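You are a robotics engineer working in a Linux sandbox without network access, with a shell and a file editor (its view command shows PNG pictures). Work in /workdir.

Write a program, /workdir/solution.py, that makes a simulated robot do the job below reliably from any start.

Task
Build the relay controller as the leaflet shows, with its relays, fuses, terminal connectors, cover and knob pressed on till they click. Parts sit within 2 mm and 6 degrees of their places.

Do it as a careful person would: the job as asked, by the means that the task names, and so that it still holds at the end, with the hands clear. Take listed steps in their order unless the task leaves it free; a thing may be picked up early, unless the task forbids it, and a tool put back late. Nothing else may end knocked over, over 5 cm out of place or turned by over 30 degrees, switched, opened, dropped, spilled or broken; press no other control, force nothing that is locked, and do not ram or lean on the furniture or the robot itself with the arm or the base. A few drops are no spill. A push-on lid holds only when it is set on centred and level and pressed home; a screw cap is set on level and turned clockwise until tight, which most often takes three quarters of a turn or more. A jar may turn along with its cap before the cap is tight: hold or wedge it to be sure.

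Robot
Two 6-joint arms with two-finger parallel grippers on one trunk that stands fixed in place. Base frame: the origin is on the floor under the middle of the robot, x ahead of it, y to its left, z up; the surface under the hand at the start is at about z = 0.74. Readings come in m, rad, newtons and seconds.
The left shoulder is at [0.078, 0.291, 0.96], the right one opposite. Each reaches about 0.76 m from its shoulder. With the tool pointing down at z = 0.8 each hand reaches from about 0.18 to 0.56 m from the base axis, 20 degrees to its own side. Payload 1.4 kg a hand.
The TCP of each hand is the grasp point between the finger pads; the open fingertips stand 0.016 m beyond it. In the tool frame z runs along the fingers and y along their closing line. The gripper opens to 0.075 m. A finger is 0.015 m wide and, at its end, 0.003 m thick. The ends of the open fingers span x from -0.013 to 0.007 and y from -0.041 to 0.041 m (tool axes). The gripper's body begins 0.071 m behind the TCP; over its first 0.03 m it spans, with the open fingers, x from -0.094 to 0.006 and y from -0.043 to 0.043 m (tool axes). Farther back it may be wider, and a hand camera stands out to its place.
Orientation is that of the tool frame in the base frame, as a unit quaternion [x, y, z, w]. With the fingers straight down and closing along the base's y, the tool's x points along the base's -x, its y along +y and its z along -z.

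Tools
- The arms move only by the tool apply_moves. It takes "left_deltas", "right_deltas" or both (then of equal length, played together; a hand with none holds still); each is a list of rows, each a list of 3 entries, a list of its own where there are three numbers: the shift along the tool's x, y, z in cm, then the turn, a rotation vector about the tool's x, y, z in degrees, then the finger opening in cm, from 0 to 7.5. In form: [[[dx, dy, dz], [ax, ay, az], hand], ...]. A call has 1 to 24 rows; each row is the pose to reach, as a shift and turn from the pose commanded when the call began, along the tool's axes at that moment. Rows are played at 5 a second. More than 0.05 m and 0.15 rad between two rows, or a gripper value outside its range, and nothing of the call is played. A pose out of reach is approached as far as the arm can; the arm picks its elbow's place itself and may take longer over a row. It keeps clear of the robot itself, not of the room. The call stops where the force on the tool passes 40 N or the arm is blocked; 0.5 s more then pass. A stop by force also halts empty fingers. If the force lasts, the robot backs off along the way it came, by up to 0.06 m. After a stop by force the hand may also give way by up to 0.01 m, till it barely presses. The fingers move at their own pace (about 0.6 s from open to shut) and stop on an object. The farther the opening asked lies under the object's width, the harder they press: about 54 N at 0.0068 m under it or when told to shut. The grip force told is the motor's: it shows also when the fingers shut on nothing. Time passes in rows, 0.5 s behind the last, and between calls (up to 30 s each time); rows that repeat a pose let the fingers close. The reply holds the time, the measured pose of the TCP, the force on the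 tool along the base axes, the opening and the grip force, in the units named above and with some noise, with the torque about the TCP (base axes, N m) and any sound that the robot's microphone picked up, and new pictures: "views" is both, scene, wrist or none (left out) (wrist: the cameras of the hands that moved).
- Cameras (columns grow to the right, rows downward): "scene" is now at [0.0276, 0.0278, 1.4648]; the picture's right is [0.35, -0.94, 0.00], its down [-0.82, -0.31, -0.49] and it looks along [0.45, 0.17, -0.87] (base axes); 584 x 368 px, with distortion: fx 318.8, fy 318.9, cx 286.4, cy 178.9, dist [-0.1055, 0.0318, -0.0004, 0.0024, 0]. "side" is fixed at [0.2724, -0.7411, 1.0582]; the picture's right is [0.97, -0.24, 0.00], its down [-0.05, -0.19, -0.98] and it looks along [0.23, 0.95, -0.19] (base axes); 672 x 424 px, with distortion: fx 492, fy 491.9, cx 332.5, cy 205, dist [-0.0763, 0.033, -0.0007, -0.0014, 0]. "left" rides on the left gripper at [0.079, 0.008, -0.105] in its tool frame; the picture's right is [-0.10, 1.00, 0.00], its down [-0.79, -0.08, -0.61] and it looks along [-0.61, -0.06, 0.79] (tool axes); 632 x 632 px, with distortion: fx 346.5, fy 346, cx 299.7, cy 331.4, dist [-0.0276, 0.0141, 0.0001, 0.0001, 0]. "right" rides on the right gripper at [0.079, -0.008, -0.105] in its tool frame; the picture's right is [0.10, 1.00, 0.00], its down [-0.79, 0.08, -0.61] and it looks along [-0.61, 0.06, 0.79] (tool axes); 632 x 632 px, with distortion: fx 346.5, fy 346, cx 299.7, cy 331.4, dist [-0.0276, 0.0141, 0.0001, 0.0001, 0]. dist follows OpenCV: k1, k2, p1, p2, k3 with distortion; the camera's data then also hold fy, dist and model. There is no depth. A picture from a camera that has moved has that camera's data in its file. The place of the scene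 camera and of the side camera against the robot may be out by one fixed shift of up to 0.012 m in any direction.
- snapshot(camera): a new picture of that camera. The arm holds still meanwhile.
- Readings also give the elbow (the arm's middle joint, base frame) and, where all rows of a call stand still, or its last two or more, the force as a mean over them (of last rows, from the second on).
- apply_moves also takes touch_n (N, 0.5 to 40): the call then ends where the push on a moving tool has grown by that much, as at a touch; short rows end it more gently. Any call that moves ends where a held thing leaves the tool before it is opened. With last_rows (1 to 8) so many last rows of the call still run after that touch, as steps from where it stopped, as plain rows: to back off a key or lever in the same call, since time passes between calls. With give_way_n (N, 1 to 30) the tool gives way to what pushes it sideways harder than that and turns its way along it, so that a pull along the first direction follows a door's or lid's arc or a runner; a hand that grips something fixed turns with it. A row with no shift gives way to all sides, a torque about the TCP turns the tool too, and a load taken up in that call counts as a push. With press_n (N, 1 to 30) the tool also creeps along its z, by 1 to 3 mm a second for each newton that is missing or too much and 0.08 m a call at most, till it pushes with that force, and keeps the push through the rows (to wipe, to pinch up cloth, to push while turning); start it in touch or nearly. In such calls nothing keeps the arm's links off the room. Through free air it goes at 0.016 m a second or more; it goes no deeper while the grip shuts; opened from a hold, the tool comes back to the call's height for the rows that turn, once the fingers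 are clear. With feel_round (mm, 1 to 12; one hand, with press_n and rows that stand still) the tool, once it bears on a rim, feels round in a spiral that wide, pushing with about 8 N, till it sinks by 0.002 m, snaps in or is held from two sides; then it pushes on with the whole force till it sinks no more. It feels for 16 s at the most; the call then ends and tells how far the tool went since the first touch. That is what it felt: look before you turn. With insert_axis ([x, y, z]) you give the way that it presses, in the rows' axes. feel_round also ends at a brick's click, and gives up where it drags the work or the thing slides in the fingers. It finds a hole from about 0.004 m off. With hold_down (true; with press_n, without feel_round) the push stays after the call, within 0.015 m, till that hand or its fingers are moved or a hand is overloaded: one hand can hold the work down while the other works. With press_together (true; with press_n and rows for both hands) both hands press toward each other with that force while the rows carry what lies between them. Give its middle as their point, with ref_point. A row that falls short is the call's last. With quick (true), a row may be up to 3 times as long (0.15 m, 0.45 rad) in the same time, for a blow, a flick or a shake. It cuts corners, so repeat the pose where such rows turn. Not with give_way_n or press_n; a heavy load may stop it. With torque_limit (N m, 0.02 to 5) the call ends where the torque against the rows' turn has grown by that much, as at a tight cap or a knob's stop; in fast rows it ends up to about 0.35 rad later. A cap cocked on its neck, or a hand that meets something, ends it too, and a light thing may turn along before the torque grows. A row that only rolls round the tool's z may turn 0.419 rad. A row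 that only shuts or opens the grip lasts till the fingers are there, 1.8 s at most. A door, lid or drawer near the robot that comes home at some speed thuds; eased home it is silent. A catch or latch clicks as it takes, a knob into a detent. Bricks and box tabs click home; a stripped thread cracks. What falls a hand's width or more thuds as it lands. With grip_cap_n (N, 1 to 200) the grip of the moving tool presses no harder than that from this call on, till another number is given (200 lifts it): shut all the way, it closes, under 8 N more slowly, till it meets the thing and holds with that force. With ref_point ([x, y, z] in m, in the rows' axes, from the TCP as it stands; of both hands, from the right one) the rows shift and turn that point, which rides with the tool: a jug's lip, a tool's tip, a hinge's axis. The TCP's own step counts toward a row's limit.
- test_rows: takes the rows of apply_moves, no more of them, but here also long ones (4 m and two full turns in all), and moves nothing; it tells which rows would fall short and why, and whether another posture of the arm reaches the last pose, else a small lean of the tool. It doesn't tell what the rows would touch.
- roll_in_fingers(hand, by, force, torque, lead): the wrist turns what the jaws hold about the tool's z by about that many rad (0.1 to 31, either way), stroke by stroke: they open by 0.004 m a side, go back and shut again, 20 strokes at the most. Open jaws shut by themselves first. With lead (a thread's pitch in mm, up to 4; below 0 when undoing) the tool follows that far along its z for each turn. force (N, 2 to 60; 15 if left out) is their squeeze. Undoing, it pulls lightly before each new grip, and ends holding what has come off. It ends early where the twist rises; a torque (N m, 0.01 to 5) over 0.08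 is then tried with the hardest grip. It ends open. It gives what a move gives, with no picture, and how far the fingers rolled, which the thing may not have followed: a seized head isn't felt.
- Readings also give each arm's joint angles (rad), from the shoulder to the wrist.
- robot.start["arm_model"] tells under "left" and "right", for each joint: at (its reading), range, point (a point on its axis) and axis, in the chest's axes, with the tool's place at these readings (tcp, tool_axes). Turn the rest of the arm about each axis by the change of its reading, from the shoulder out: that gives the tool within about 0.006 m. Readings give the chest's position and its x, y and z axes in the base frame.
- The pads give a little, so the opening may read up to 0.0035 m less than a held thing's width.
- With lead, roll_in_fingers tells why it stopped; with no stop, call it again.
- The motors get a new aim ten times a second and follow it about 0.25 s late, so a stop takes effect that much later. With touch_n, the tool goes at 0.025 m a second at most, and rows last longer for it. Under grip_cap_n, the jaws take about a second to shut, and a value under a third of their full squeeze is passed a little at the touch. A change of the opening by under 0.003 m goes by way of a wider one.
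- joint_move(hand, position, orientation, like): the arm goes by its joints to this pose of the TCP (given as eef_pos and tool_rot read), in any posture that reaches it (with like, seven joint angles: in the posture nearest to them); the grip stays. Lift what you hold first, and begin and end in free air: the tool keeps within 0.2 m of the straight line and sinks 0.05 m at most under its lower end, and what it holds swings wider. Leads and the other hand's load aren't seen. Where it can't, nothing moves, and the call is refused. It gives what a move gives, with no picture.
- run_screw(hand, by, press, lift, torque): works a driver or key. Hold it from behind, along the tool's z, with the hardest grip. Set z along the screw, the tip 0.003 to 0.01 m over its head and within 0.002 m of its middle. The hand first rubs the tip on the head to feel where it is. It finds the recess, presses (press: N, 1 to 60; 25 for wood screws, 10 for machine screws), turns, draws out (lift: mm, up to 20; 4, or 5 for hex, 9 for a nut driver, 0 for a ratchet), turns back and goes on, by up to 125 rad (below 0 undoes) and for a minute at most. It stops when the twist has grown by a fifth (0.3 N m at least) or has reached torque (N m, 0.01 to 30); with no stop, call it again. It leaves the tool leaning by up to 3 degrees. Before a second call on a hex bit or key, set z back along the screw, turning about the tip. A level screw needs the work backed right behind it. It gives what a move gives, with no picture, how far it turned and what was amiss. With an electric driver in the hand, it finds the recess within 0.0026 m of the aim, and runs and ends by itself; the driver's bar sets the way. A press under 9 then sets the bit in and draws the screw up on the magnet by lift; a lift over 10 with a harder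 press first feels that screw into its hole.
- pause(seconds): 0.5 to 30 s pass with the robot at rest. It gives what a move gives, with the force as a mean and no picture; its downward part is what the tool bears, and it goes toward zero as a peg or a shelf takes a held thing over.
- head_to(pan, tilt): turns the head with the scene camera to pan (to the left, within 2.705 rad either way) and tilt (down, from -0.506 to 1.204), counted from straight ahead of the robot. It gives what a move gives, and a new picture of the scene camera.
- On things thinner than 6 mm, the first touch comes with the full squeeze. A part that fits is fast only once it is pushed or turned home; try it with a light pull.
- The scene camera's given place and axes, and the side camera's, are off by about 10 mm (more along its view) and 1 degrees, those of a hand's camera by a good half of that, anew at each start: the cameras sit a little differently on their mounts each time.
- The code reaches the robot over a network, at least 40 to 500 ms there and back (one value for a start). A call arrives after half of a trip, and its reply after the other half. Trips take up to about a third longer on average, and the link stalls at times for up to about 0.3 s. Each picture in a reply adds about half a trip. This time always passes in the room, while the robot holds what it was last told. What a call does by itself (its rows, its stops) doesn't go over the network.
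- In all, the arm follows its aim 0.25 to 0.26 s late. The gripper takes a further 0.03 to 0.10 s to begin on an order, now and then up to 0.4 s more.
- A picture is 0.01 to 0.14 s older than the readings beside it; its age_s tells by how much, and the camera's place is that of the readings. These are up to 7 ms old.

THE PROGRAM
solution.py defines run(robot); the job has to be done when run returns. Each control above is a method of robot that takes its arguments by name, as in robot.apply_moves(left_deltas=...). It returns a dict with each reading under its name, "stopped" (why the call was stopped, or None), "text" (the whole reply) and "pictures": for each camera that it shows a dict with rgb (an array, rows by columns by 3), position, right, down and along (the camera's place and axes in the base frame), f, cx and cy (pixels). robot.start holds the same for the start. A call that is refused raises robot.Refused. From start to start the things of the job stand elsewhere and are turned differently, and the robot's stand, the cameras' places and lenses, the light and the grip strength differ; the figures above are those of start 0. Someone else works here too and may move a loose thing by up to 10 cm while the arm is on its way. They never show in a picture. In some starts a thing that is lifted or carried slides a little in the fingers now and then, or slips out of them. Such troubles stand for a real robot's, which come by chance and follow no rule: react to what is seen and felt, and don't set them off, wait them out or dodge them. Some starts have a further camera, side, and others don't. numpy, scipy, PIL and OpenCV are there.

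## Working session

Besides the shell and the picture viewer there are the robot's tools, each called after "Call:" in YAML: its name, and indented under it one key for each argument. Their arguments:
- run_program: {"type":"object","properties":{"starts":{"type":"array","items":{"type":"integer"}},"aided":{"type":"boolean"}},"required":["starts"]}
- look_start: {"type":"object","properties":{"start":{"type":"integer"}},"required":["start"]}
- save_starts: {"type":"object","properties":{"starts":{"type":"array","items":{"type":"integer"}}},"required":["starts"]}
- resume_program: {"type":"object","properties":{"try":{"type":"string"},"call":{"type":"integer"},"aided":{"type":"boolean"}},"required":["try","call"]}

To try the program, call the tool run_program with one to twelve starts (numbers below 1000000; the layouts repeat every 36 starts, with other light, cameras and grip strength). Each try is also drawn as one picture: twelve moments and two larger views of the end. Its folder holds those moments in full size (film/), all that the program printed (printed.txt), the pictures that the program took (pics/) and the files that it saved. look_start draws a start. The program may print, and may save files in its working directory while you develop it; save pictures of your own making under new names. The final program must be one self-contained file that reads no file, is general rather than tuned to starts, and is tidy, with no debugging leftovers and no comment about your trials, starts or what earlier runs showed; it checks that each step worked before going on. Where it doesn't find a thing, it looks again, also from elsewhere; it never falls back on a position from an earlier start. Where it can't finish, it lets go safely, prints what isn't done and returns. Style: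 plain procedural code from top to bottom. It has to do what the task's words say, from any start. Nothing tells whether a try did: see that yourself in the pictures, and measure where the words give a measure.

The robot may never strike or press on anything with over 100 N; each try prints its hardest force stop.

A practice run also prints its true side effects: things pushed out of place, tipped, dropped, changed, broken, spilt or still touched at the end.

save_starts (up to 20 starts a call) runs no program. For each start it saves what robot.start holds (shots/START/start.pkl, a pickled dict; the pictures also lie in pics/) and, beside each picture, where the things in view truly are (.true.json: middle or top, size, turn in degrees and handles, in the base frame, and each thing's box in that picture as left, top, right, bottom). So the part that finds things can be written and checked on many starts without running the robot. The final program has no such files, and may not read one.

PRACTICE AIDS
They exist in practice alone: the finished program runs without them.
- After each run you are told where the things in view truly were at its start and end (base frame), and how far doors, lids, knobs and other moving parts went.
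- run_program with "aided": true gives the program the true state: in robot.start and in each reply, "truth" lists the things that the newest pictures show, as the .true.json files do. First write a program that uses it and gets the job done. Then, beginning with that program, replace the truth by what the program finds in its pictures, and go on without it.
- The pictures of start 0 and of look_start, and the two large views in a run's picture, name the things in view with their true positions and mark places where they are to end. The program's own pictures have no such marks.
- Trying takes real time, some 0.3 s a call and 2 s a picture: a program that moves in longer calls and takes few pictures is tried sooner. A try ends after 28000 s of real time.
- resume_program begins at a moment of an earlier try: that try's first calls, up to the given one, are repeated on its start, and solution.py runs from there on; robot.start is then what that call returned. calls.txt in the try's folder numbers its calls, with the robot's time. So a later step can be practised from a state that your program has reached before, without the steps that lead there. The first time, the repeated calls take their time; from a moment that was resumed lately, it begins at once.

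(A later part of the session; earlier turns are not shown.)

```bash
cd /workdir && cat src/l_fit.py
```

```text
# ---------------------------------------------------------------- pressing parts home

# For each part: how far over its seat it may first touch, under what height it is pressed, under what height
# it stands safely in its guides, and the forces with which it is pressed.
FITS = {"board": (13, 3.5, 3.5, (14,)), "relay": (6, 5.25, 4.2, (17, 23, 28)), "fuse": (8, 7.1, 6.2, (18, 22)),
        "connector": (6.2, 3, 2, (15, 22)), "cover": (13, 4, 4, (18, 26)), "knob": (10.5, 7, 7, (15, 24))}
LEVEL_LANDING = ("relay", "fuse", "connector")   # these come to rest at a known height when they miss
# Where a part is slid to find its seat: mm across the line between the fingers, and along it.
SEARCH = [(0, 0), (0, 0), (0.8, 0.1), (-0.8, -0.1), (0.3, 0.6), (-0.3, -0.6), (2, 0), (-2, 0.2), (3, -0.2), (-3, 0)]


def find_housing(view, housing, others):
    """Fits the housing with all that is in it; true if it was made out."""
    firmness = slack(housing["pose"], UP, 4, 2, 2, 1)
    result = refit(view, housing["shape"], housing["pose"], firmness, view["screens"] + others, 2.5)
    made_out = result["share"] > 0.45 and result["found"] > 50
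    if made_out:
        housing["pose"] = result["pose"]
    return made_out


def misfit(seat, pose, shape):
    """How a part lies against its seat, in the housing's axes: its shift, its turn and its highest lift."""
    error = inv(shift(*seat[:3, 3])) @ pose @ inv(seat) @ shift(*seat[:3, 3])
    lift = (carry(pose, shape["corners"]) - carry(seat, shape["corners"]))[shape["corners"][:, 2] < 8.5, 2].max()
    return np.r_[error[:2, 3], 0], heading(error[:2, 0]), lift


def held_misfit(hand, housing, seat):
    """Looks how the load lies against its seat; None if the housing is not made out."""
    view, part = look(hand), arms[hand]["load"]
    if not find_housing(view, housing, [(part["shape"], view["tool"] @ inv(part["grip"]))]):
        return None
    result = fit(view, part["shape"], *in_fingers(view, part, 0.5), view["screens"] + bodies([housing]), (3, 2))
    pose = inv(housing["pose"]) @ result["pose"]
    lift, touch = misfit(seat, pose, part["shape"])[2], FITS[family(part["kind"])][0]
    ray = (inv(housing["pose"]) @ view["pose"])[:3, 3] - carry(pose, [(0, 0, 28)])[0]
    if family(part["kind"]) in LEVEL_LANDING and part.get("misjudged") is None and 2.5 < lift < touch + 2.5:
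        part["misjudged"] = touch - lift   # a camera tells distance less surely than direction
    return misfit(seat, shift(*ray / ray[2] * (part.get("misjudged") or 0)) @ pose, part["shape"])


def press(hand, housing, seat, aim, below):
    """Presses the load down; true if it clicks or sinks below some height over its seat."""
    part, clicks = arms[hand]["load"], link["clicks"]
    point = inv(part["grip"])[:3, 3]
    for force in FITS[family(part["kind"])][3]:
        if not bear(hand, aim, -force * UP, point, 6) or link["clicks"] > clicks:
            break
    bear(hand, aim, -8 * UP, point, 3)
    seen = None if link["clicks"] > clicks else held_misfit(hand, housing, seat)
    return link["clicks"] > clicks or (seen is not None and seen[2] < below)


def hover(hand, housing, seat):
    """Brings the load just over its seat, a large one exactly so; gives the tool's pose, or None if it was stopped."""
    part = arms[hand]["load"]
    pose = housing["pose"] @ shift(0, 0, FITS[family(part["kind"])][0] + 2) @ seat @ part["grip"]
    for heights in ((19, 9, 3, 0), (9, 3, 0), (9, 3, 0)):
        if not glide(hand, pose, heights):
            return None
        seen = held_misfit(hand, housing, seat) if part["kind"] in LARGE else None
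        if seen is None or not 0.7 < norm(seen[0]) < 8:
            break
        pose = shift(*(pose[:3, 3] - housing["pose"][:3, :3] @ seen[0])) @ turn(Z, -seen[1]) @ frame(pose[:3, :3], 0)
    return pose


def engage(hand, housing, seat):
    """Lands the load on its seat, slides it lightly till it enters and presses it down; true if it went in."""
    part, clicks = arms[hand]["load"], link["clicks"]
    touch, ready, safe, _ = FITS[family(part["kind"])]
    point, along, part["misjudged"] = inv(part["grip"])[:3, 3], (seat @ part["grip"])[:3, 1], None
    attitude, push = hover(hand, housing, seat), 0.6 if part["kind"] in LARGE else 1.4
    if attitude is None:
        return False
    land(hand, 3)
    before, wanted, unmoved = None, None, 0
    for step in SEARCH + [None]:
        seen = held_misfit(hand, housing, seat) if holds(hand) and link["clicks"] == clicks else None
        if seen is None or norm(seen[0]) > 8 or seen[2] > touch + 8:
            return link["clicks"] > clicks
        offset, yaw, lift = seen
        if before is not None:
            push = np.clip(push + np.clip((1 + (wanted - offset) @ unit(wanted - before)) / 6, -0.35, 0.3), 0.3, 2.4)
            unmoved = unmoved + 1 if norm(offset - before) < 0.3 and norm(offset) < 2 else 0
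        attitude = turn(Z, heading((tool(hand) @ inv(attitude))[:2, 0]) - yaw) @ attitude
        rest, before = unloaded(hand, attitude, point), None
        if (lift < ready and norm(offset) < 3.5) or unmoved == 3:
            if press(hand, housing, seat, shift(0, 0, -lift) @ rest, max(safe, lift - 0.7) if unmoved >= 3 else safe):
                return True
            rest = unloaded(hand, attitude, point)
        if step is not None:
            before, wanted = offset, step[0] * np.cross(along, UP) + step[1] * along
            way = housing["pose"][:3, :3] @ (wanted - offset)
            bear(hand, rest, -UP, point, 2)
            bear(hand, shift(*way) @ rest, push * unit(way) - UP, point, 6)
            bear(hand, shift(*(way - 3 * UP)) @ rest, -7 * UP, point, 3)
    return unmoved > 5   # only its guides hold a part so fast


def seated_lift(hand, housing, part, seat):
    """How far a part that was let go stands over its seat, or None if it is not seen there."""
    view, pose = look(hand), housing["pose"] @ seat
    find_housing(view, housing, [(part["shape"], pose)])
    pose = housing["pose"] @ seat
    firmness, others = slack(pose, UP, 0.5, 1, 4, 1.5), view["screens"] + bodies([housing])
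    results = [fit(view, part["shape"], shift(0, 0, lift) @ pose, firmness, others, (4, 3, 2)) for lift in (0, 3)]
    best = max(results, key=lambda result: result["share"])
    offset, _, lift = misfit(seat, inv(housing["pose"]) @ best["pose"], part["shape"])
    return lift if best["share"] > 0.35 and norm(offset) < 2 else None


def push_home(hand, housing, part, seat):
    """Presses on the top of a part with the shut fingertips till it clicks."""
    clicks = link["clicks"]
    top = seat @ shift(0, 0, HANDLES.get(part["kind"], part["shape"]["solids"][0])[0][:, 2].max() + 2)
    grips = top @ pointing(np.array([0, 180])) @ shift(*-FINGERTIP)
    grip = grips[efforts(hand, relief(), housing["pose"][None], grips, np.zeros(2, int))[0].argmin()]
    if not (travel(hand, housing["pose"] @ grip, 0) and glide(hand, housing["pose"] @ grip, (22,))):
        return
    find_housing(look(hand), housing, [(part["shape"], housing["pose"] @ seat)])
    glide(hand, housing["pose"] @ grip, (9, 3))
    if land(hand, 3):
        aim = shift(0, 0, -1) @ unloaded(hand, housing["pose"] @ grip, FINGERTIP)
        for force in (22, 27, 32):
            if not bear(hand, aim, -force * UP, FINGERTIP, 7) or link["clicks"] > clicks:
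                break
        relax(hand, FINGERTIP)
    lift_clear(hand)


def approach(hand, housing, seat):
    """Brings the load over its seat by way of a place where it and the housing show well; false if either is lost."""
    part = arms[hand]["load"]
    over = shift(0, 0, FITS[family(part["kind"])][0]) @ seat
    aside = np.array([-1, 1]) * (85 if part["kind"] in LARGE else 105)
    beside = housing["pose"] @ shift(0, aside - seat[1, 3], 48) @ seat
    beside = beside[np.argmin(radial(hand, beside[:, :3, 3])[1] + 1000 * (leeway(hand, beside @ part["grip"]) < 3))]
    if not carry_to(hand, beside):
        return False
    settle(hand, way_up(hand, beside @ part["grip"])[0], 3)
    view = look(hand)
    check_grip(hand, view, bodies([housing]), 3)
    found = find_housing(view, housing, [(part["shape"], view["tool"] @ inv(part["grip"]))])
    if not carry_to(hand, housing["pose"] @ over):
        return False
    glide(hand, housing["pose"] @ over @ part["grip"], (22,))
    if part["kind"] != "board":
        view = look(hand)
        found = find_housing(view, housing, [(part["shape"], view["tool"] @ inv(part["grip"]))])
    return found


def make_sure(hand, housing, part, seat, clicks):
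    """Lets a part go and, unless it has clicked, pushes it home; false if it has toppled. The board has no click."""
    let_go(hand, 10)
    for attempt in range(3):
        lift = seated_lift(hand, housing, part, seat)
        if link["clicks"] > clicks or (lift is not None and lift < 1.3 and (part["kind"] == "board" or attempt == 2)):
            housing["shape"] = joined(housing["shape"], part["shape"], seat)
            return True
        if attempt < 2:
            push_home(hand, housing, part, seat)
    if lift is not None or part["kind"] in LARGE:
        raise RuntimeError(f"the {part['kind']} does not go home")
    link["fallen"].append(part["kind"])
    return False


def insert(hand, housing, seat):
    """Fits the load on its seat and presses it home; false if it is loose again."""
    part, clicks, went_in = arms[hand]["load"], link["clicks"], False
    for _ in range(2):
        if went_in or not approach(hand, housing, seat):
            break
        went_in = engage(hand, housing, seat)
        relax(hand, inv(part["grip"])[:3, 3])
    went_in = went_in and make_sure(hand, housing, part, seat, clicks)
    housing["pose"] = levelled("housing", housing["pose"])
    set_aside_load(hand)
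    return went_in


# ---------------------------------------------------------------- the job

def clear_away(thing, site):
    """Moves a loose thing to a free place outside the work zone."""
    size = np.ptp(thing["shape"]["corners"], axis=0).max() / 2 + 20
    for _ in range(4):
        if not inspect(thing):
            return
        places = free_places(thing, relief(), [rest_of(thing["pose"])],
                             lambda spots: distance_to_zone(site, np.c_[spots, 0 * spots[:, 0]][:, None]) > size)
        move = plan(thing, places, norm(places[:, :2, 3] - (330, 250), axis=1) / 30, False) if len(places) else None
        if move is None or (take(thing, move) and transfer(move) and move["goal"] is not None):
            return


def in_the_way(site):
    return [thing for thing in things if thing["kind"] not in ("housing", "tray", "leaflet")
            and distance_to_zone(site, outskirts(thing)) == 0]


def place_housing():
    """Sets the housing where the building hand reaches all of it with ease."""
    for _ in range(8):
        housing = locate("housing")
        sites, costs = best_sites(housing)
        stays = site_costs(housing, housing["pose"][None])[0] < costs[0] + 20
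        blockers = in_the_way(housing["pose"] if stays else sites[0])
        if blockers:
            clear_away(blockers[0], housing["pose"] if stays else sites[0])
            continue
        free = [not in_the_way(site) for site in sites]
        move = None if stays else plan(housing, sites[free], costs[free], False)
        if move is None:
            return housing
        if take(housing, move):
            transfer(move)
    return locate("housing")


def mount(kind, seats, housing):
    """Brings a part of some kind to the housing, gripping it anew as often as needed, and fits it."""
    for attempt in range(16):
        part = locate(kind)
        move = plan(part, housing["pose"] @ seats, np.zeros(len(seats)), True)
        if move is None:
            near = [other for other in things if other is not part and other["kind"] in (*PAINTS, "cover", "board")
                    and norm((outskirts(other) - middle_of(part))[:, :2], axis=1).min() < 60]
            part.update(doubts=1, handled=0)
            blockers = in_the_way(housing["pose"]) or near
            if blockers:
                clear_away(blockers[attempt % len(blockers)], housing["pose"])
        elif take(part, move):
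            if move["goal"] is None:
                transfer(move)
            elif insert(move["hand"], housing, seats[move["goal"]]):
                return
            else:
                locate("housing")
    raise RuntimeError(f"the {kind} could not be fitted")


def withdraw():
    for hand in SIDE:
        set_aside_load(hand)
        park(hand)


def run(robot):
    begin(robot)
    to_do = [task for step in STEPS for task in step]
    try:
        get_ready()
        housing = place_housing()
        while to_do:
            mount(*to_do[0], housing)
            print("fitted:", to_do.pop(0)[0])
    except (RuntimeError, ValueError, robot.Refused) as trouble:
        print(f"stopped because {trouble}; not fitted:", ", ".join(kind for kind, _ in to_do))
    try:
        withdraw()
    except (RuntimeError, ValueError, robot.Refused) as trouble:
        print("the hands are not withdrawn because", trouble)
```

```bash
cd /workdir && cat devsol.py dev/wrap.py && cp devsol.py solution.py && ls runs | tail -30
```

```text
import sys; sys.path.insert(0,'/workdir/dev')
import wrap
def run(robot): wrap.run(robot)
"""Development wrapper: logs what dev/main.py does, keeps fits for overlays and states for resuming."""
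import os
os.environ['OMP_NUM_THREADS']=os.environ['OPENBLAS_NUM_THREADS']='1'
import sys,pickle,time,traceback,copy
sys.path[:0]=['/workdir/dev','/workdir/tools']
import numpy as np,cv2
cv2.setNumThreads(1)
import main as M
from main import *
np.set_printoptions(precision=1,suppress=True,linewidth=200)
S=dict(n=0,depth=0,log=None,fits=None,shapes={},truth=None,views=0)
def log(*a):
    S['log'].write(f"{S['n']:4d} {link['reply']['clock'] if 'reply' in link else 0:6.1f} "+'  '*S['depth']+' '.join(map(str,a))+'\n');S['log'].flush()
def P(T):
    T=np.asarray(T);r=rest_of(T);k=[i for i in range(6) if np.allclose(RESTS[i],r)][0]
    return f"({T[0,3]:.1f},{T[1,3]:.1f},{T[2,3]:.1f} y{heading((T@inv(r))[:2,0]):.1f}"+(f" rest{k}" if k else '')+(f" t{slant(T[2,:3],r[2,:3]):.1f}" if slant(T[2,:3],r[2,:3])>.05 else '')+")"
def name(shape):
    for k,s in SHAPES.items():
        if s is shape: return k
    return 'unit' if len(shape['solids'])>20 else f"shape{len(shape['solids'])}"
def short(v):
        if 'kind' in v and 'pose' in v: return f"<{v['kind']} {P(v['pose'])}>"
        if 'image' in v: return f"view{v.get('n')}"
        if 'solids' in v: return name(v)
        if 'share' in v: return f"share {v['share']:.2f} "+(P(v['pose']) if 'pose' in v else '')
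        if 'grip' in v and 'target' in v: return f"[{v['hand']} w{v['width']} grip{untwist(inv(DOWN)@v['grip'])[3:]}@{v['grip'][:3,3]} ->{P(v['target'])} cost 0 goal {v['goal']} margins {v['margins']}]"
        return 'dict'
    if isinstance(v,np.ndarray):
        return P(v) if v.shape==(4,4) else str(v) if v.size<=12 else f'array{v.shape}'
    if isinstance(v,(list,tuple)): return '['+' '.join(short(x) for x in v)+']' if len(v)<7 else f'list{len(v)}'
    if isinstance(v,float): return f'{v:.2f}'
    return str(v)
class Proxy:
    def __init__(s,r): s._r=r;s.start=r.start;s.Refused=r.Refused
    def __getattr__(s,k):
        f=getattr(s._r,k)
        def call(**kw):
            h=[x[:-7] for x in kw if x.endswith('_deltas')]
            load=h and arms[h[0]]['load']
            if load and S.get('drop') and load['kind'] in PAINTS and len(kw[h[0]+'_deltas'])>=15 and not load.get('dropped') and S['drop'](load):
                load['dropped']=True;rows=kw[h[0]+'_deltas'];j=int(S['rng'].integers(6,len(rows)-2))
                rows=rows[:j]+[[a,b,min(7.5,opening(h[0])/10+2)] for a,b,_ in rows[j:j+2]]
                call(**{h[0]+'_deltas':rows});r=call(**{h[0]+'_deltas':[[[0,0,0],[0,0,0],0]]*4})
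                log('!! DROPTEST',load['kind'],np.array(r[h[0]+'_eef_pos'])*1000);return dict(r,stopped='dropped')
            S['n']+=1
            try: r=f(**kw)
            except s.Refused as e: log('REFUSED',k,e);raise
            h=[x[:-7] for x in kw if x.endswith('_deltas')]
            odd={a:b for a,b in r.items() if b and (a in('stopped','heard') or 'reach' in a)}
            if h:
                F=np.array(r[h[0]+'_force'])
                S['calls'].write(f"{S['n']} {r['clock']:.1f} {h[0]} rows {len(kw[h[0]+'_deltas'])} F{F} gap {r[h[0]+'_finger_gap']*1000:.1f} pos {np.array(r[h[0]+'_eef_pos'])*1000} {odd or ''}\n");S['calls'].flush()
            if odd: log('!!',odd,np.array(r[h[0]+'_force']) if h else '')
            if r.get('truth') and r.get('pictures'): S['truth']=r['truth']
            return r
        return call
def traced(n,enter=False,args=True,extra=None):
    f=getattr(M,n)
    def g(*a,**k):
        t=time.process_time();txt=' '.join(short(x) for x in a) if args is True else ' '.join(short(a[i]) for i in args if i<len(a))
        if enter: log(n,txt);S['depth']+=1
        try: r=f(*a,**k)
        finally: S['depth']-=enter
        dt=time.process_time()-t
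        log(('=' if enter else n+' '+txt+' ->'),short(r),extra(r,*a) if extra else '',f'[{dt:.1f}s]' if dt>1.5 and not enter else '')
        return r
    setattr(M,n,g)
def keep(tag,view,shape,pose,share):
    if id(shape) not in S['shapes']: S['shapes'][id(shape)]=shape;pickle.dump(('shape',id(shape),shape),S['fits'])
    pickle.dump(('fit',view['n'],tag,id(shape),pose,share),S['fits']);S['fits'].flush()
def numbered(n):
    f=getattr(M,n)
    def g(*a):
        v=f(*a);v['n']=S['n']
        pickle.dump(('view',S['n'],{k:x for k,x in v.items() if k not in('image','tint','labels','screens')},opening(v['hand']) if v['hand'] else 0,S['truth']),S['fits']);S['fits'].flush();S['truth']=None
        return v
    setattr(M,n,g)
def kept(n,shape_at=1):
    f=getattr(M,n)
    def g(*a,**k):
        S['inside']=S.get('inside',0)+1
        try: r=f(*a,**k)
        finally: S['inside']-=1
        b=r[0] if isinstance(r,list) else r;sh=a[shape_at];sh=SHAPES[sh] if isinstance(sh,str) else sh
        if not S['inside']:
            keep(n,a[0],sh,b['pose'],b['share'])
            log(' ',n,f"view{a[0]['n']}",name(sh),short(b),untwist(inv(a[2])@b['pose']) if n in('fit','refit') else [f"{x['merit']:.2f}" for x in r[:3]] if isinstance(r,list) else '')
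        return r
    setattr(M,n,g)
def checkpoint(n):
    f=getattr(M,n)
    def g(*a):
        pickle.dump((arms,things,{k:v for k,v in link.items() if k not in('robot','reply')},S['done'],{id(s):k for k,s in SHAPES.items()},[id(t['shape']) for t in things]),open(f"state{S['n']}.pkl",'wb'))
        log('CHECKPOINT',S['n']);r=f(*a);S['done']+=n=='mount'
        return r
    setattr(M,n,g)
def setup():
    S.update(log=open('log.txt','w'),calls=open('moves.txt','w'),fits=open('fits.pkl','wb'),done=0)
    numbered('look');numbered('overview')
    for n in('fit','refit','best_fit','identify'): kept(n)
    for n,a in TRACE_ENTER.items():
        if hasattr(M,n): traced(n,True,a)
    for n,a in TRACE.items():
        if hasattr(M,n): traced(n,False,a)
    traced('solve_calibration',False,(),lambda r,*a:' '.join(f"{h} {arms[h]['offset']} {untwist(inv(arms[h]['stated eye'])@arms[h]['eye'])}" for h in SIDE)+f" head {untwist(link['head'])}")
    traced('notice',False,(0,),lambda r,*a:'| '+', '.join(f"{t['kind'][:8]}{'' if t.get('sure',1) else '?'}({middle_of(t)[0]:.0f},{middle_of(t)[1]:.0f})" for t in things) if not a[0]['hand'] else '')
    checkpoint('mount');checkpoint('place_housing')
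TRACE_ENTER=dict(retrieve=True,lift_off=True,work_loose=(),touch_tray=(),make_sure=(),get_ready=(),approach=(),press=(),hover=(),place_housing=(),mount=(0,),locate=True,inspect=True,take=(0,),set_down=True,insert=(0,),engage=(0,),push_home=(0,),clear_away=(0,),withdraw=())
TRACE=dict(find_on=(0,),plan=(0,),held_misfit=(),seated_lift=(),lost=True,let_go=(),find_fingers=True,yellow_end=(),best_sites=())
def run(robot,resume=None,then=None,drop=None):
    setup();S.update(drop=drop,rng=np.random.default_rng(int(abs(robot.start['left_eef_pos'][0])*1e4)));robot=Proxy(robot)
    if resume:
        folder,n=resume;S['n']=n;a,t,l,done,names,ids=pickle.load(open(f'/workdir/runs/{folder}/state{n}.pkl','rb'))
        for x,i in zip(t,ids):
            if i in names: x['shape']=SHAPES[names[i]]
        def begin(robot):
            arms.update(a);things[:]=t;link.update(l,robot=robot,reply=robot.pause(seconds=0.5))
        M.begin=begin;M.get_ready=lambda:None;S['done']=done
        if done or resume_placed(folder,n):
            M.place_housing=lambda:known('housing')[0];M.STEPS[:]=[[x for s in M.STEPS for x in s][done:]]
    try:
        if then: M.begin(robot);then(robot)
        else: M.run(robot)
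    except Exception: log(traceback.format_exc());print(traceback.format_exc()[-700:])
    log('END cpu',round(time.process_time()));print('calls',S['n'],'clock',link['reply']['clock'],'cpu',round(time.process_time()))
def resume_placed(folder,n):
    L=open(f'/workdir/runs/{folder}/log.txt').read().split('\n');i=max(k for k,l in enumerate(L) if l.endswith(f'CHECKPOINT {n}'));return 'mount' in L[i+1]
048_start257
048_start287
048_start52
048_start53
048_start54
048_start55
049_start287
049_start288
049_start289
049_start290
049_start291
049_start292
049_start293
049_start294
049_start295
049_start296
049_start297
049_start298
050_start299
050_start300
050_start301
050_start302
050_start303
050_start304
050_start305
050_start306
050_start307
050_start308
050_start309
050_start310
```

```bash
cd /workdir && cat src/k_hands.py
```

```text
# ---------------------------------------------------------------- travelling

SAFE_Z = TABLE_Z + 82
FINGERTIP = np.array([1.3, 0, 16])   # in the tool's frame


def radial(hand, points):
    """The heading of points from an arm's shoulder, and their distance from it."""
    out = (points - shoulder(hand))[..., :2]
    return heading(out), norm(out, axis=-1)


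def lowest(hand, poses):
    """The height of the lowest point of a hand and its load."""
    load = arms[hand]["load"]
    points = [(0, 0, 16), *lattice([-96, 9], [-66, 66], [-60]), *lattice([101], [-26, 26], [-101])]
    if load:
        points += list(carry(inv(load["grip"]), load["shape"]["corners"] - (0, 0, 15 * (load["kind"] in LARGE))))
    return carry(poses, points)[..., 2].min(-1)


def way_up(hand, pose):
    """Poses that lead from one near the table to a safe height, and then in from the leaflet."""
    bearing, distance = radial(hand, pose[:3, 3])
    inward = np.arange(0, 200, 4)[:, None] * -turn(Z, bearing)[:2, 0]
    raised = shift(*inward.T, max(0, SAFE_Z - lowest(hand, pose))) @ pose
    first, easy = ((leeway(hand, raised) > spare).argmax() for spare in (1, 6))
    return [raised[first], raised[int(np.clip((distance - 520) / 4, max(first, easy * (easy < 10)), len(raised) - 1))]]


def travel(hand, goal, gap=None):
    """Takes a hand to a safe height over a pose, the other hand having made way; false if it was stopped."""
    for other in SIDE:
        if other != hand:
            park(other)
    arms[hand]["parked"] = False
    return fly(hand, goal, gap)


def fly(hand, goal, gap=None):
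    here, (up, out), (down, back) = tool(hand), way_up(hand, tool(hand)), way_up(hand, goal)
    rise, path = straight(here, up), []
    if up[2, 3] > here[2, 3] + 20:
        rise = straight(here, shift(0, 0, 16) @ here, 9) + straight(shift(0, 0, 16) @ here, up) + [up]
    if norm((here - goal)[:2, 3]) > 40 or slant(here[:3, :3].T, goal[:3, :3].T).max() > 20:
        path += straight(up, out) * int(norm(up - out) > 1)
        arc = np.array(sweep(hand, out, back))
        arc[:, 2, 3] += np.maximum(0, SAFE_Z - lowest(hand, arc))
        path += list(arc) + [back] * 3
    else:
        path += straight(up, down) + [down] * 3
    if gap in (None, arms[hand]["gap"]) or up[2, 3] < here[2, 3] + 5:
        arrived = play(hand, rise + path, gap)
    else:
        arrived = play(hand, rise) and drive(hand, inverse(hand, np.array(path)), gap)
    return arrived and (path[-1] is down or norm(back - down) < 1 or move(hand, down))


def park(hand):
    if not arms[hand]["parked"]:
        arms[hand]["parked"] = fly(hand, shift(110, 555 * SIDE[hand], 1000) @ pointing(79 * SIDE[hand]), 75)


def viewpoint(hand, target, postures, distance):
    """The first pose in reach, of some rolls, pitches and outward tilts, from which the camera sees a target."""
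    roll, pitch, outward = np.transpose(postures)
    poses = turn(Z, radial(hand, target)[0]) @ turn(Y, -outward) @ pointing(roll, pitch)
    poses[:, :3, 3] = target - poses[:, :3, :3] @ carry(arms[hand]["eye"], [distance * unit(np.array([0, -0.3, 1]))])[0]
    poses[:, 2, 3] += np.maximum(0, SAFE_Z - lowest(hand, poses))
    usable = (leeway(hand, poses) > 5) & (room(relief(), poses, gripper_points(75)) == len(MARGINS) - 1)
    return poses[usable.argmax()] if usable.any() else None


def look_at(hand, target, postures, distance):
    """A picture of a place on the table from a hand's camera, or None."""
    pose = viewpoint(hand, target, postures, distance)
    if pose is None or not travel(hand, pose, 75):
        return None
    settle(hand, pose, 12)
    return look(hand)


# ---------------------------------------------------------------- getting ready

HEAD_POSES = [(0.15, 0.9), (0.5, 0.85), (-0.25, 0.95)]
CALIBRATION_POSTURES = [(0, 0), (0, 28), (-45, 15), (-90, 0), (-90, -25), (45, -10), (90, 0), (90, 25)]


def survey(number=0):
    for hand in SIDE:
        park(hand)
    return overview(*HEAD_POSES[number % len(HEAD_POSES)])


def find_all_large():
    """Finds the tray, the board, the cover and the housing with the head's camera; gives those sightings."""
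    sightings = []
    for number in range(len(HEAD_POSES)):
        view = survey(number)
        find_leaflet(view)
        for kind in ("tray", "board", "cover", "housing"):
            result = None if known(kind) else find_large(view, kind)
            if result:
                things.append(dict(kind=kind, shape=SHAPES[kind], pose=levelled(kind, result["pose"])))
                sightings.append(sighting(view, things[-1], result))
        find_leaflet(view)
        if all(known(kind) for kind in LARGE):
            break
    if not all(known(kind) for kind in ("board", "cover", "housing")):
        raise RuntimeError("the housing, the board or the cover is not to be seen")
    return sightings


def look_at_marks(hand, marks, number):
    """A picture of one of the large things in one of the calibration postures, or None if none is in reach."""
    for outward in (0, 15, 30, 45):
        posture = [(*CALIBRATION_POSTURES[number], outward)]
        in_reach = [mark["pose"][:3, 3] for mark in marks
                    if viewpoint(hand, mark["pose"][:3, 3], posture, 290) is not None]
        if in_reach:
            return look_at(hand, in_reach[-1 if number == 1 else number % len(in_reach)], posture, 290)
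    return None


def calibrate(sightings):
    """Looks at the large things in many postures, to learn where the hands and cameras truly are."""
    for hand in SIDE:
        count = 0
        marks = [thing for thing in things if thing["kind"] in LARGE]
        marks.sort(key=lambda thing: radial(hand, thing["pose"][:3, 3])[1])
        for number in range(len(CALIBRATION_POSTURES)):
            view = look_at_marks(hand, marks, number)
            for mark in marks if view else []:
                shown = in_plain_sight(view, outskirts(mark), covered(view, view["screens"], 5)).mean() > 0.7
                if shown and norm(mark["pose"][:3, 3] - view["pose"][:3, 3]) < 430:
                    result = sight(view, mark, 35 if count < 3 else 14, True)
                    if result["share"] > 0.55:
                        sightings.append(sighting(view, mark, result))
                        count += 1
            if count and (number < 3 or number == len(CALIBRATION_POSTURES) - 1):
                solve_calibration(sightings)
        if count < 3 and hand == BUILDER:
            raise RuntimeError("the hand's camera does not make out the large parts")
    solve_calibration(sightings)


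def get_ready():
    for hand in SIDE:
        park(hand)
        find_fingers(hand)
    calibrate(find_all_large())
    view = survey()
    find_leaflet(view)
    notice(view)


# ---------------------------------------------------------------- seeking, taking and setting down

def look_near(thing, number):
    """A near picture of a thing, from another side for each number, or None."""
    target = middle_of(thing)
    first = thing.get("taker") or (BUILDER if radial(BUILDER, target)[1] < 575 else None)
    hands = sorted(SIDE, key=lambda hand: (hand != first, radial(hand, target)[1]))
    postures = lattice(np.roll([0, 40, -40], -number), [12, 25, 38, 0, -15], [0])
    view = look_at(hands[0], target, postures, 290 if thing["kind"] in LARGE else 195)
    return view or look_at(hands[0], target, postures, 340) or look_at(hands[1], target, postures, 300)


def inspect(thing, number=0):
    """Looks at a thing from near; true if it is there, and then its pose is exact."""
    target, view = middle_of(thing), look_near(thing, number)
    seen = notice(view) if view else []
    for other in seen:
        if other["kind"] in PAINTS and (other is thing or not other["sure"]) and norm(middle_of(other) - target) < 85:
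            other["sure"] = examine(view, other)
    if thing["kind"] == "housing" and thing["shape"] is SHAPES["housing"] and view:
        mark = yellow_end(view, thing["pose"])
        thing["pose"] = thing["pose"] @ turn(Z, 180 * (mark < 0))
        if abs(mark) < 0.3:
            return False
    return any(other is thing for other in seen) and thing.get("sure", True)


def comb(kind):
    """Seeks a small part all over the table with the hands' cameras."""
    for y, x in lattice(np.arange(-150, 700, 200), [300, 500]):
        view = look_near(roughly(kind, (x, y)), 0) if on_table(np.array([(x, y)]), -50) and not known(kind) else None
        if view:
            notice(view)


def locate(kind):
    """A loose part of some kind, freshly seen from near; it is sought anew where it is not found."""
    for number in range(9):
        while link["fallen"]:
            retrieve(link["fallen"].pop())
        candidates = sorted(known(kind), key=lambda thing: (-thing.get("handled", 0), thing.get("doubts", 0),
                                                            radial(BUILDER, middle_of(thing))[1]))
        if candidates and candidates[0].get("doubts", 0) < 2:
            thing, before = candidates[0], middle_of(candidates[0])
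            failures = thing.get("doubts", 0) + len(thing.get("tried", []))
            if inspect(thing, failures) and norm(middle_of(thing) - before) < 40:
                thing["doubts"] = 0
                return thing
            thing.update(doubts=thing.get("doubts", 0) + 1, handled=0)
            continue
        view = survey(number)
        notice(view)
        if kind in PAINTS and not known(kind) and number % 3:
            (comb if number % 3 == 1 else retrieve)(kind)
        for thing in candidates:
            thing["doubts"] = 0
            result = find_large(view, kind) if kind in LARGE else None
            if result:
                thing["pose"] = levelled(kind, result["pose"])
    raise RuntimeError(f"the {kind} is not to be found")


def refit(view, shape, pose, firmness, others, reach):
    """Fits a body that may lie some mm off its expected pose, in its plane of freedom."""
    results = [fit(view, shape, pose, firmness, others, (6, 4, 3, 2))]
    if results[0]["share"] < 0.62:
        spreads, axes = np.linalg.eigh(inv(firmness))
        offsets = lattice(*[np.linspace(-reach, reach, 9)] * 3) * np.sqrt(spreads[3:]) @ axes[:, 3:].T
        trials = np.array([pose @ twist(offset) for offset in offsets])
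        results += [fit(view, shape, trial, firmness, others, (5, 3, 2), pose)
                    for trial in by_edges(view, shape, pose, trials, others, 2)]
    return max(results, key=lambda result: result["share"] + 0.06 * (result is results[0]))


def neighbours(thing):
    return bodies(other for other in things if other is not thing and (other.get("sure") or other["kind"] in LARGE)
                  and norm((outskirts(other) - middle_of(thing))[:, :2], axis=1).min() < 70)


def holds(hand):
    return opening(hand) > 2.5


def touch_tray(helper, tray, hand):
    """Sets the shut fingertips of a helping hand on the tray, clear of the other hand; gives that pose, or None."""
    x, y, yaw, pitch = lattice(spread(90, 10), spread(80, 20), np.arange(0, 360, 30), [0, 35, 48, -35]).T
    poses = shift(x, y, tray["shape"]["high"][2] + 2) @ pointing(yaw, pitch) @ shift(*-FINGERTIP)
    body = shape_of([block(*(np.array(box) + (-22, 22)), FINGER) for box in GRIPPER_BODY], 50)
    things.append(dict(kind="hand", shape=body, pose=tool(hand)))
    cost = efforts(helper, relief(), tray["pose"][None], poses, np.zeros(len(poses), int))[0][0]
    away = (carry(tray["pose"] @ poses, [FINGERTIP]) - carry(things.pop()["pose"], [FINGERTIP]))[:, 0, :2]
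    cost += np.where(away[:, 1] * SIDE[helper] > 50, norm(away, axis=1) / 1.5, np.inf)
    pose, arms[helper]["parked"] = tray["pose"] @ poses[cost.argmin()], False
    if not (np.isfinite(cost.min()) and fly(helper, pose, 0) and glide(helper, pose, (22, 9, 3))):
        return None
    land(helper, 3)
    return pose


def work_loose(hand, tray):
    """Rocks the load out of the tray while the other hand holds that down; false if it stays fast."""
    helper, = set(SIDE) - {hand}
    grip, hold, free = arms[hand]["load"]["grip"], touch_tray(helper, tray, hand), False
    start, arms[hand]["asked"] = tool(hand) @ inv(grip), inverse(hand, tool(hand))
    if hold is None:
        return False
    for stroke in range(24):
        if support(helper) < 14:
            arms[helper]["asked"] = inverse(helper, tool(helper))
            bear(helper, unloaded(helper, hold, FINGERTIP), -24 * UP, FINGERTIP, 8)
        bear(hand, start @ turn(X, 14 * (-1) ** stroke) @ grip, 7 * UP, FINGERTIP, 8)
        free = (tool(hand) @ inv(grip) - start)[2, 3] > 14 and support(helper) >= 14
        if free:
            break
    bear(hand, shift(0, 0, 30 * free) @ start @ grip, 0 * UP, FINGERTIP)
    relax(helper, FINGERTIP)
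    lift_clear(helper)
    return free


def take(thing, move):
    """Grips a thing as planned; false if it was not where it had been or was not caught."""
    hand, gap = move["hand"], move["width"] + 8 + min(10, 2 * move["margins"][0] - 2)
    stuck = may_stick(thing)
    thing.update(tried=thing.get("tried", []) + [move["grip"]], taker=hand)
    if not travel(hand, thing["pose"] @ move["grip"], gap):
        return False
    for near in (True, False):
        if near:
            glide(hand, thing["pose"] @ move["grip"], (40, 24))
        else:
            settle(hand, way_up(hand, thing["pose"] @ move["grip"])[0], 8)
        view = look(hand)
        firmness = slack(thing["pose"], UP, *((6, 3, 8, 0.25) if stuck else (3.5, 3, 3, 0.25)))
        result = refit(view, thing["shape"], thing["pose"], firmness, view["screens"] + neighbours(thing), 3)
        if result["share"] > 0.42 and norm((result["pose"] - thing["pose"])[:3, 3]) < 13:
            break
    else:
        return False
    goal = result["pose"] @ move["grip"]
    if not glide(hand, goal, (13, 4, 0) if near else (40, 24, 13, 4, 0)):
        return False
    x, _, z, _, pitch, _ = untwist(inv(goal) @ tool(hand))
    set_fingers(hand, 0)
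    if not holds(hand) or (move["goal"] is not None and abs(opening(hand) + 1.2 - move["width"]) > 3.5):
        set_fingers(hand, gap)
        return False
    forget(thing)
    thing.update(grip=move["grip"] @ shift(x, 0, z) @ turn(Y, pitch), handled=link["reply"]["clock"],
                 tried=[], taker=None)
    arms[hand]["load"] = thing
    if stuck and not work_loose(hand, known("tray")[0]):
        things.append(let_go(hand, 10))
    return arms[hand]["load"] is not None


def lift_clear(hand):
    path = straight(tool(hand), shift(0, 0, 32) @ tool(hand), 9)
    play(hand, path + path[-1:])


def let_go(hand, slackness):
    """Opens the fingers a little and lifts them clear; the thing counts as lying where it was held."""
    thing, arms[hand]["load"] = arms[hand]["load"], None
    thing["pose"] = tool(hand) @ inv(thing["grip"])
    set_fingers(hand, opening(hand) + slackness)
    lift_clear(hand)
    return thing


def lost(hand):
    """Notes that a thing has left the fingers, somewhere on the way."""
    thing, arms[hand]["load"] = arms[hand]["load"], None
    if thing["kind"] in PAINTS:
        link["fallen"].append(thing["kind"])
    else:
        thing["pose"] = levelled(thing["kind"], tool(hand) @ inv(thing["grip"]))
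        things.append(thing)


def in_fingers(view, thing, looseness):
    """Where a load is expected in a picture, and how firmly; a fuse, seen from above, does not show its tilt."""
    pose = view["tool"] @ inv(thing["grip"])
    spin = 0.1 if family(thing["kind"]) == "fuse" else 3 * looseness
    return pose, slack(pose, view["tool"][:3, 1], 1.5 * looseness, spin, 0.5 * looseness, 0.8 * looseness)


def check_grip(hand, view, others, reach):
    """Measures how the load sits in the fingers, in which it may have slid."""
    thing = arms[hand]["load"]
    result = refit(view, thing["shape"], *in_fingers(view, thing, 1), view["screens"] + others, reach)
    if result["share"] > 0.4:
        thing["grip"] = inv(result["pose"]) @ view["tool"]


def carry_to(hand, pose):
    """Brings the load over a pose; false if it was lost."""
    for _ in range(3):
        if travel(hand, pose @ arms[hand]["load"]["grip"]) or not holds(hand):
            break
    if not holds(hand):
        lost(hand)
    return holds(hand)


def set_down(hand, pose, margin=6):
    """Sets the load down on the table; false if it was lost on the way or if the place is taken."""
    thing = arms[hand]["load"]
    if not (carry_to(hand, pose) and glide(hand, pose @ thing["grip"], (25,))):
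        return False
    check_grip(hand, look(hand), [], 3)
    if not glide(hand, pose @ thing["grip"], (10, 3)):
        return False
    land(hand, 2.5)
    let_go(hand, 8 + min(6, 2 * margin - 2))
    thing.update(pose=pose, sure=True)
    things.append(thing)
    return True


def steady_rests(part):
    return RESTS[1:3] if family(part["kind"]) == "fuse" else RESTS[:1]


def set_aside_load(hand):
    """Sets what a hand holds, if anything, down at a free place."""
    part = arms[hand]["load"]
    if part is None:
        return
    layers = relief()
    places = free_places(part, layers, steady_rests(part))
    cost = efforts(hand, layers, places, part["grip"][None], np.array([round(opening(hand))]))[0][:, 0]
    while arms[hand]["load"]:
        if not np.isfinite(cost).any():
            raise RuntimeError(f"there is no room to set the {part['kind']} down")
        set_down(hand, places[cost.argmin()])
        cost[norm((places - places[cost.argmin()])[:, :2, 3], axis=1) < 60] = np.inf


def transfer(move):
    """Sets the load down as planned, or else anywhere; true if it is at the planned place."""
    done = set_down(move["hand"], move["target"], move["margins"][1])
    set_aside_load(move["hand"])
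    return done


def lift_off(part):
    """Takes a small part from a large thing and sets it on the table; true if it was caught."""
    things[:] = [thing for thing in things
                 if thing.get("sure", True) or norm((middle_of(thing) - middle_of(part))[:2]) > 25] + [part]
    places = free_places(part, relief(), steady_rests(part))
    move = plan(part, places, np.zeros(len(places)), False)
    caught = move is not None and take(part, move)
    forget(part)
    if caught:
        transfer(move)
    return caught


def retrieve(kind):
    """Seeks a small part that has fallen, first on the table and then on the large things, and lifts it off them."""
    before, tried = [id(thing) for thing in known(kind)], []
    notice(survey())
    for carrier in [thing for each in LARGE for thing in known(each)]:
        for number in range(6):
            if any(inspect(thing) for thing in known(kind) if id(thing) not in before):
                return
            view = look_near(carrier, number)
            part = find_on(view, carrier, kind) if view and notice(view) else None
            if part is None and number >= 2:
                break
            if part:
                part["tried"] = tried
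                if lift_off(part):
                    return
                tried = part["tried"]
```

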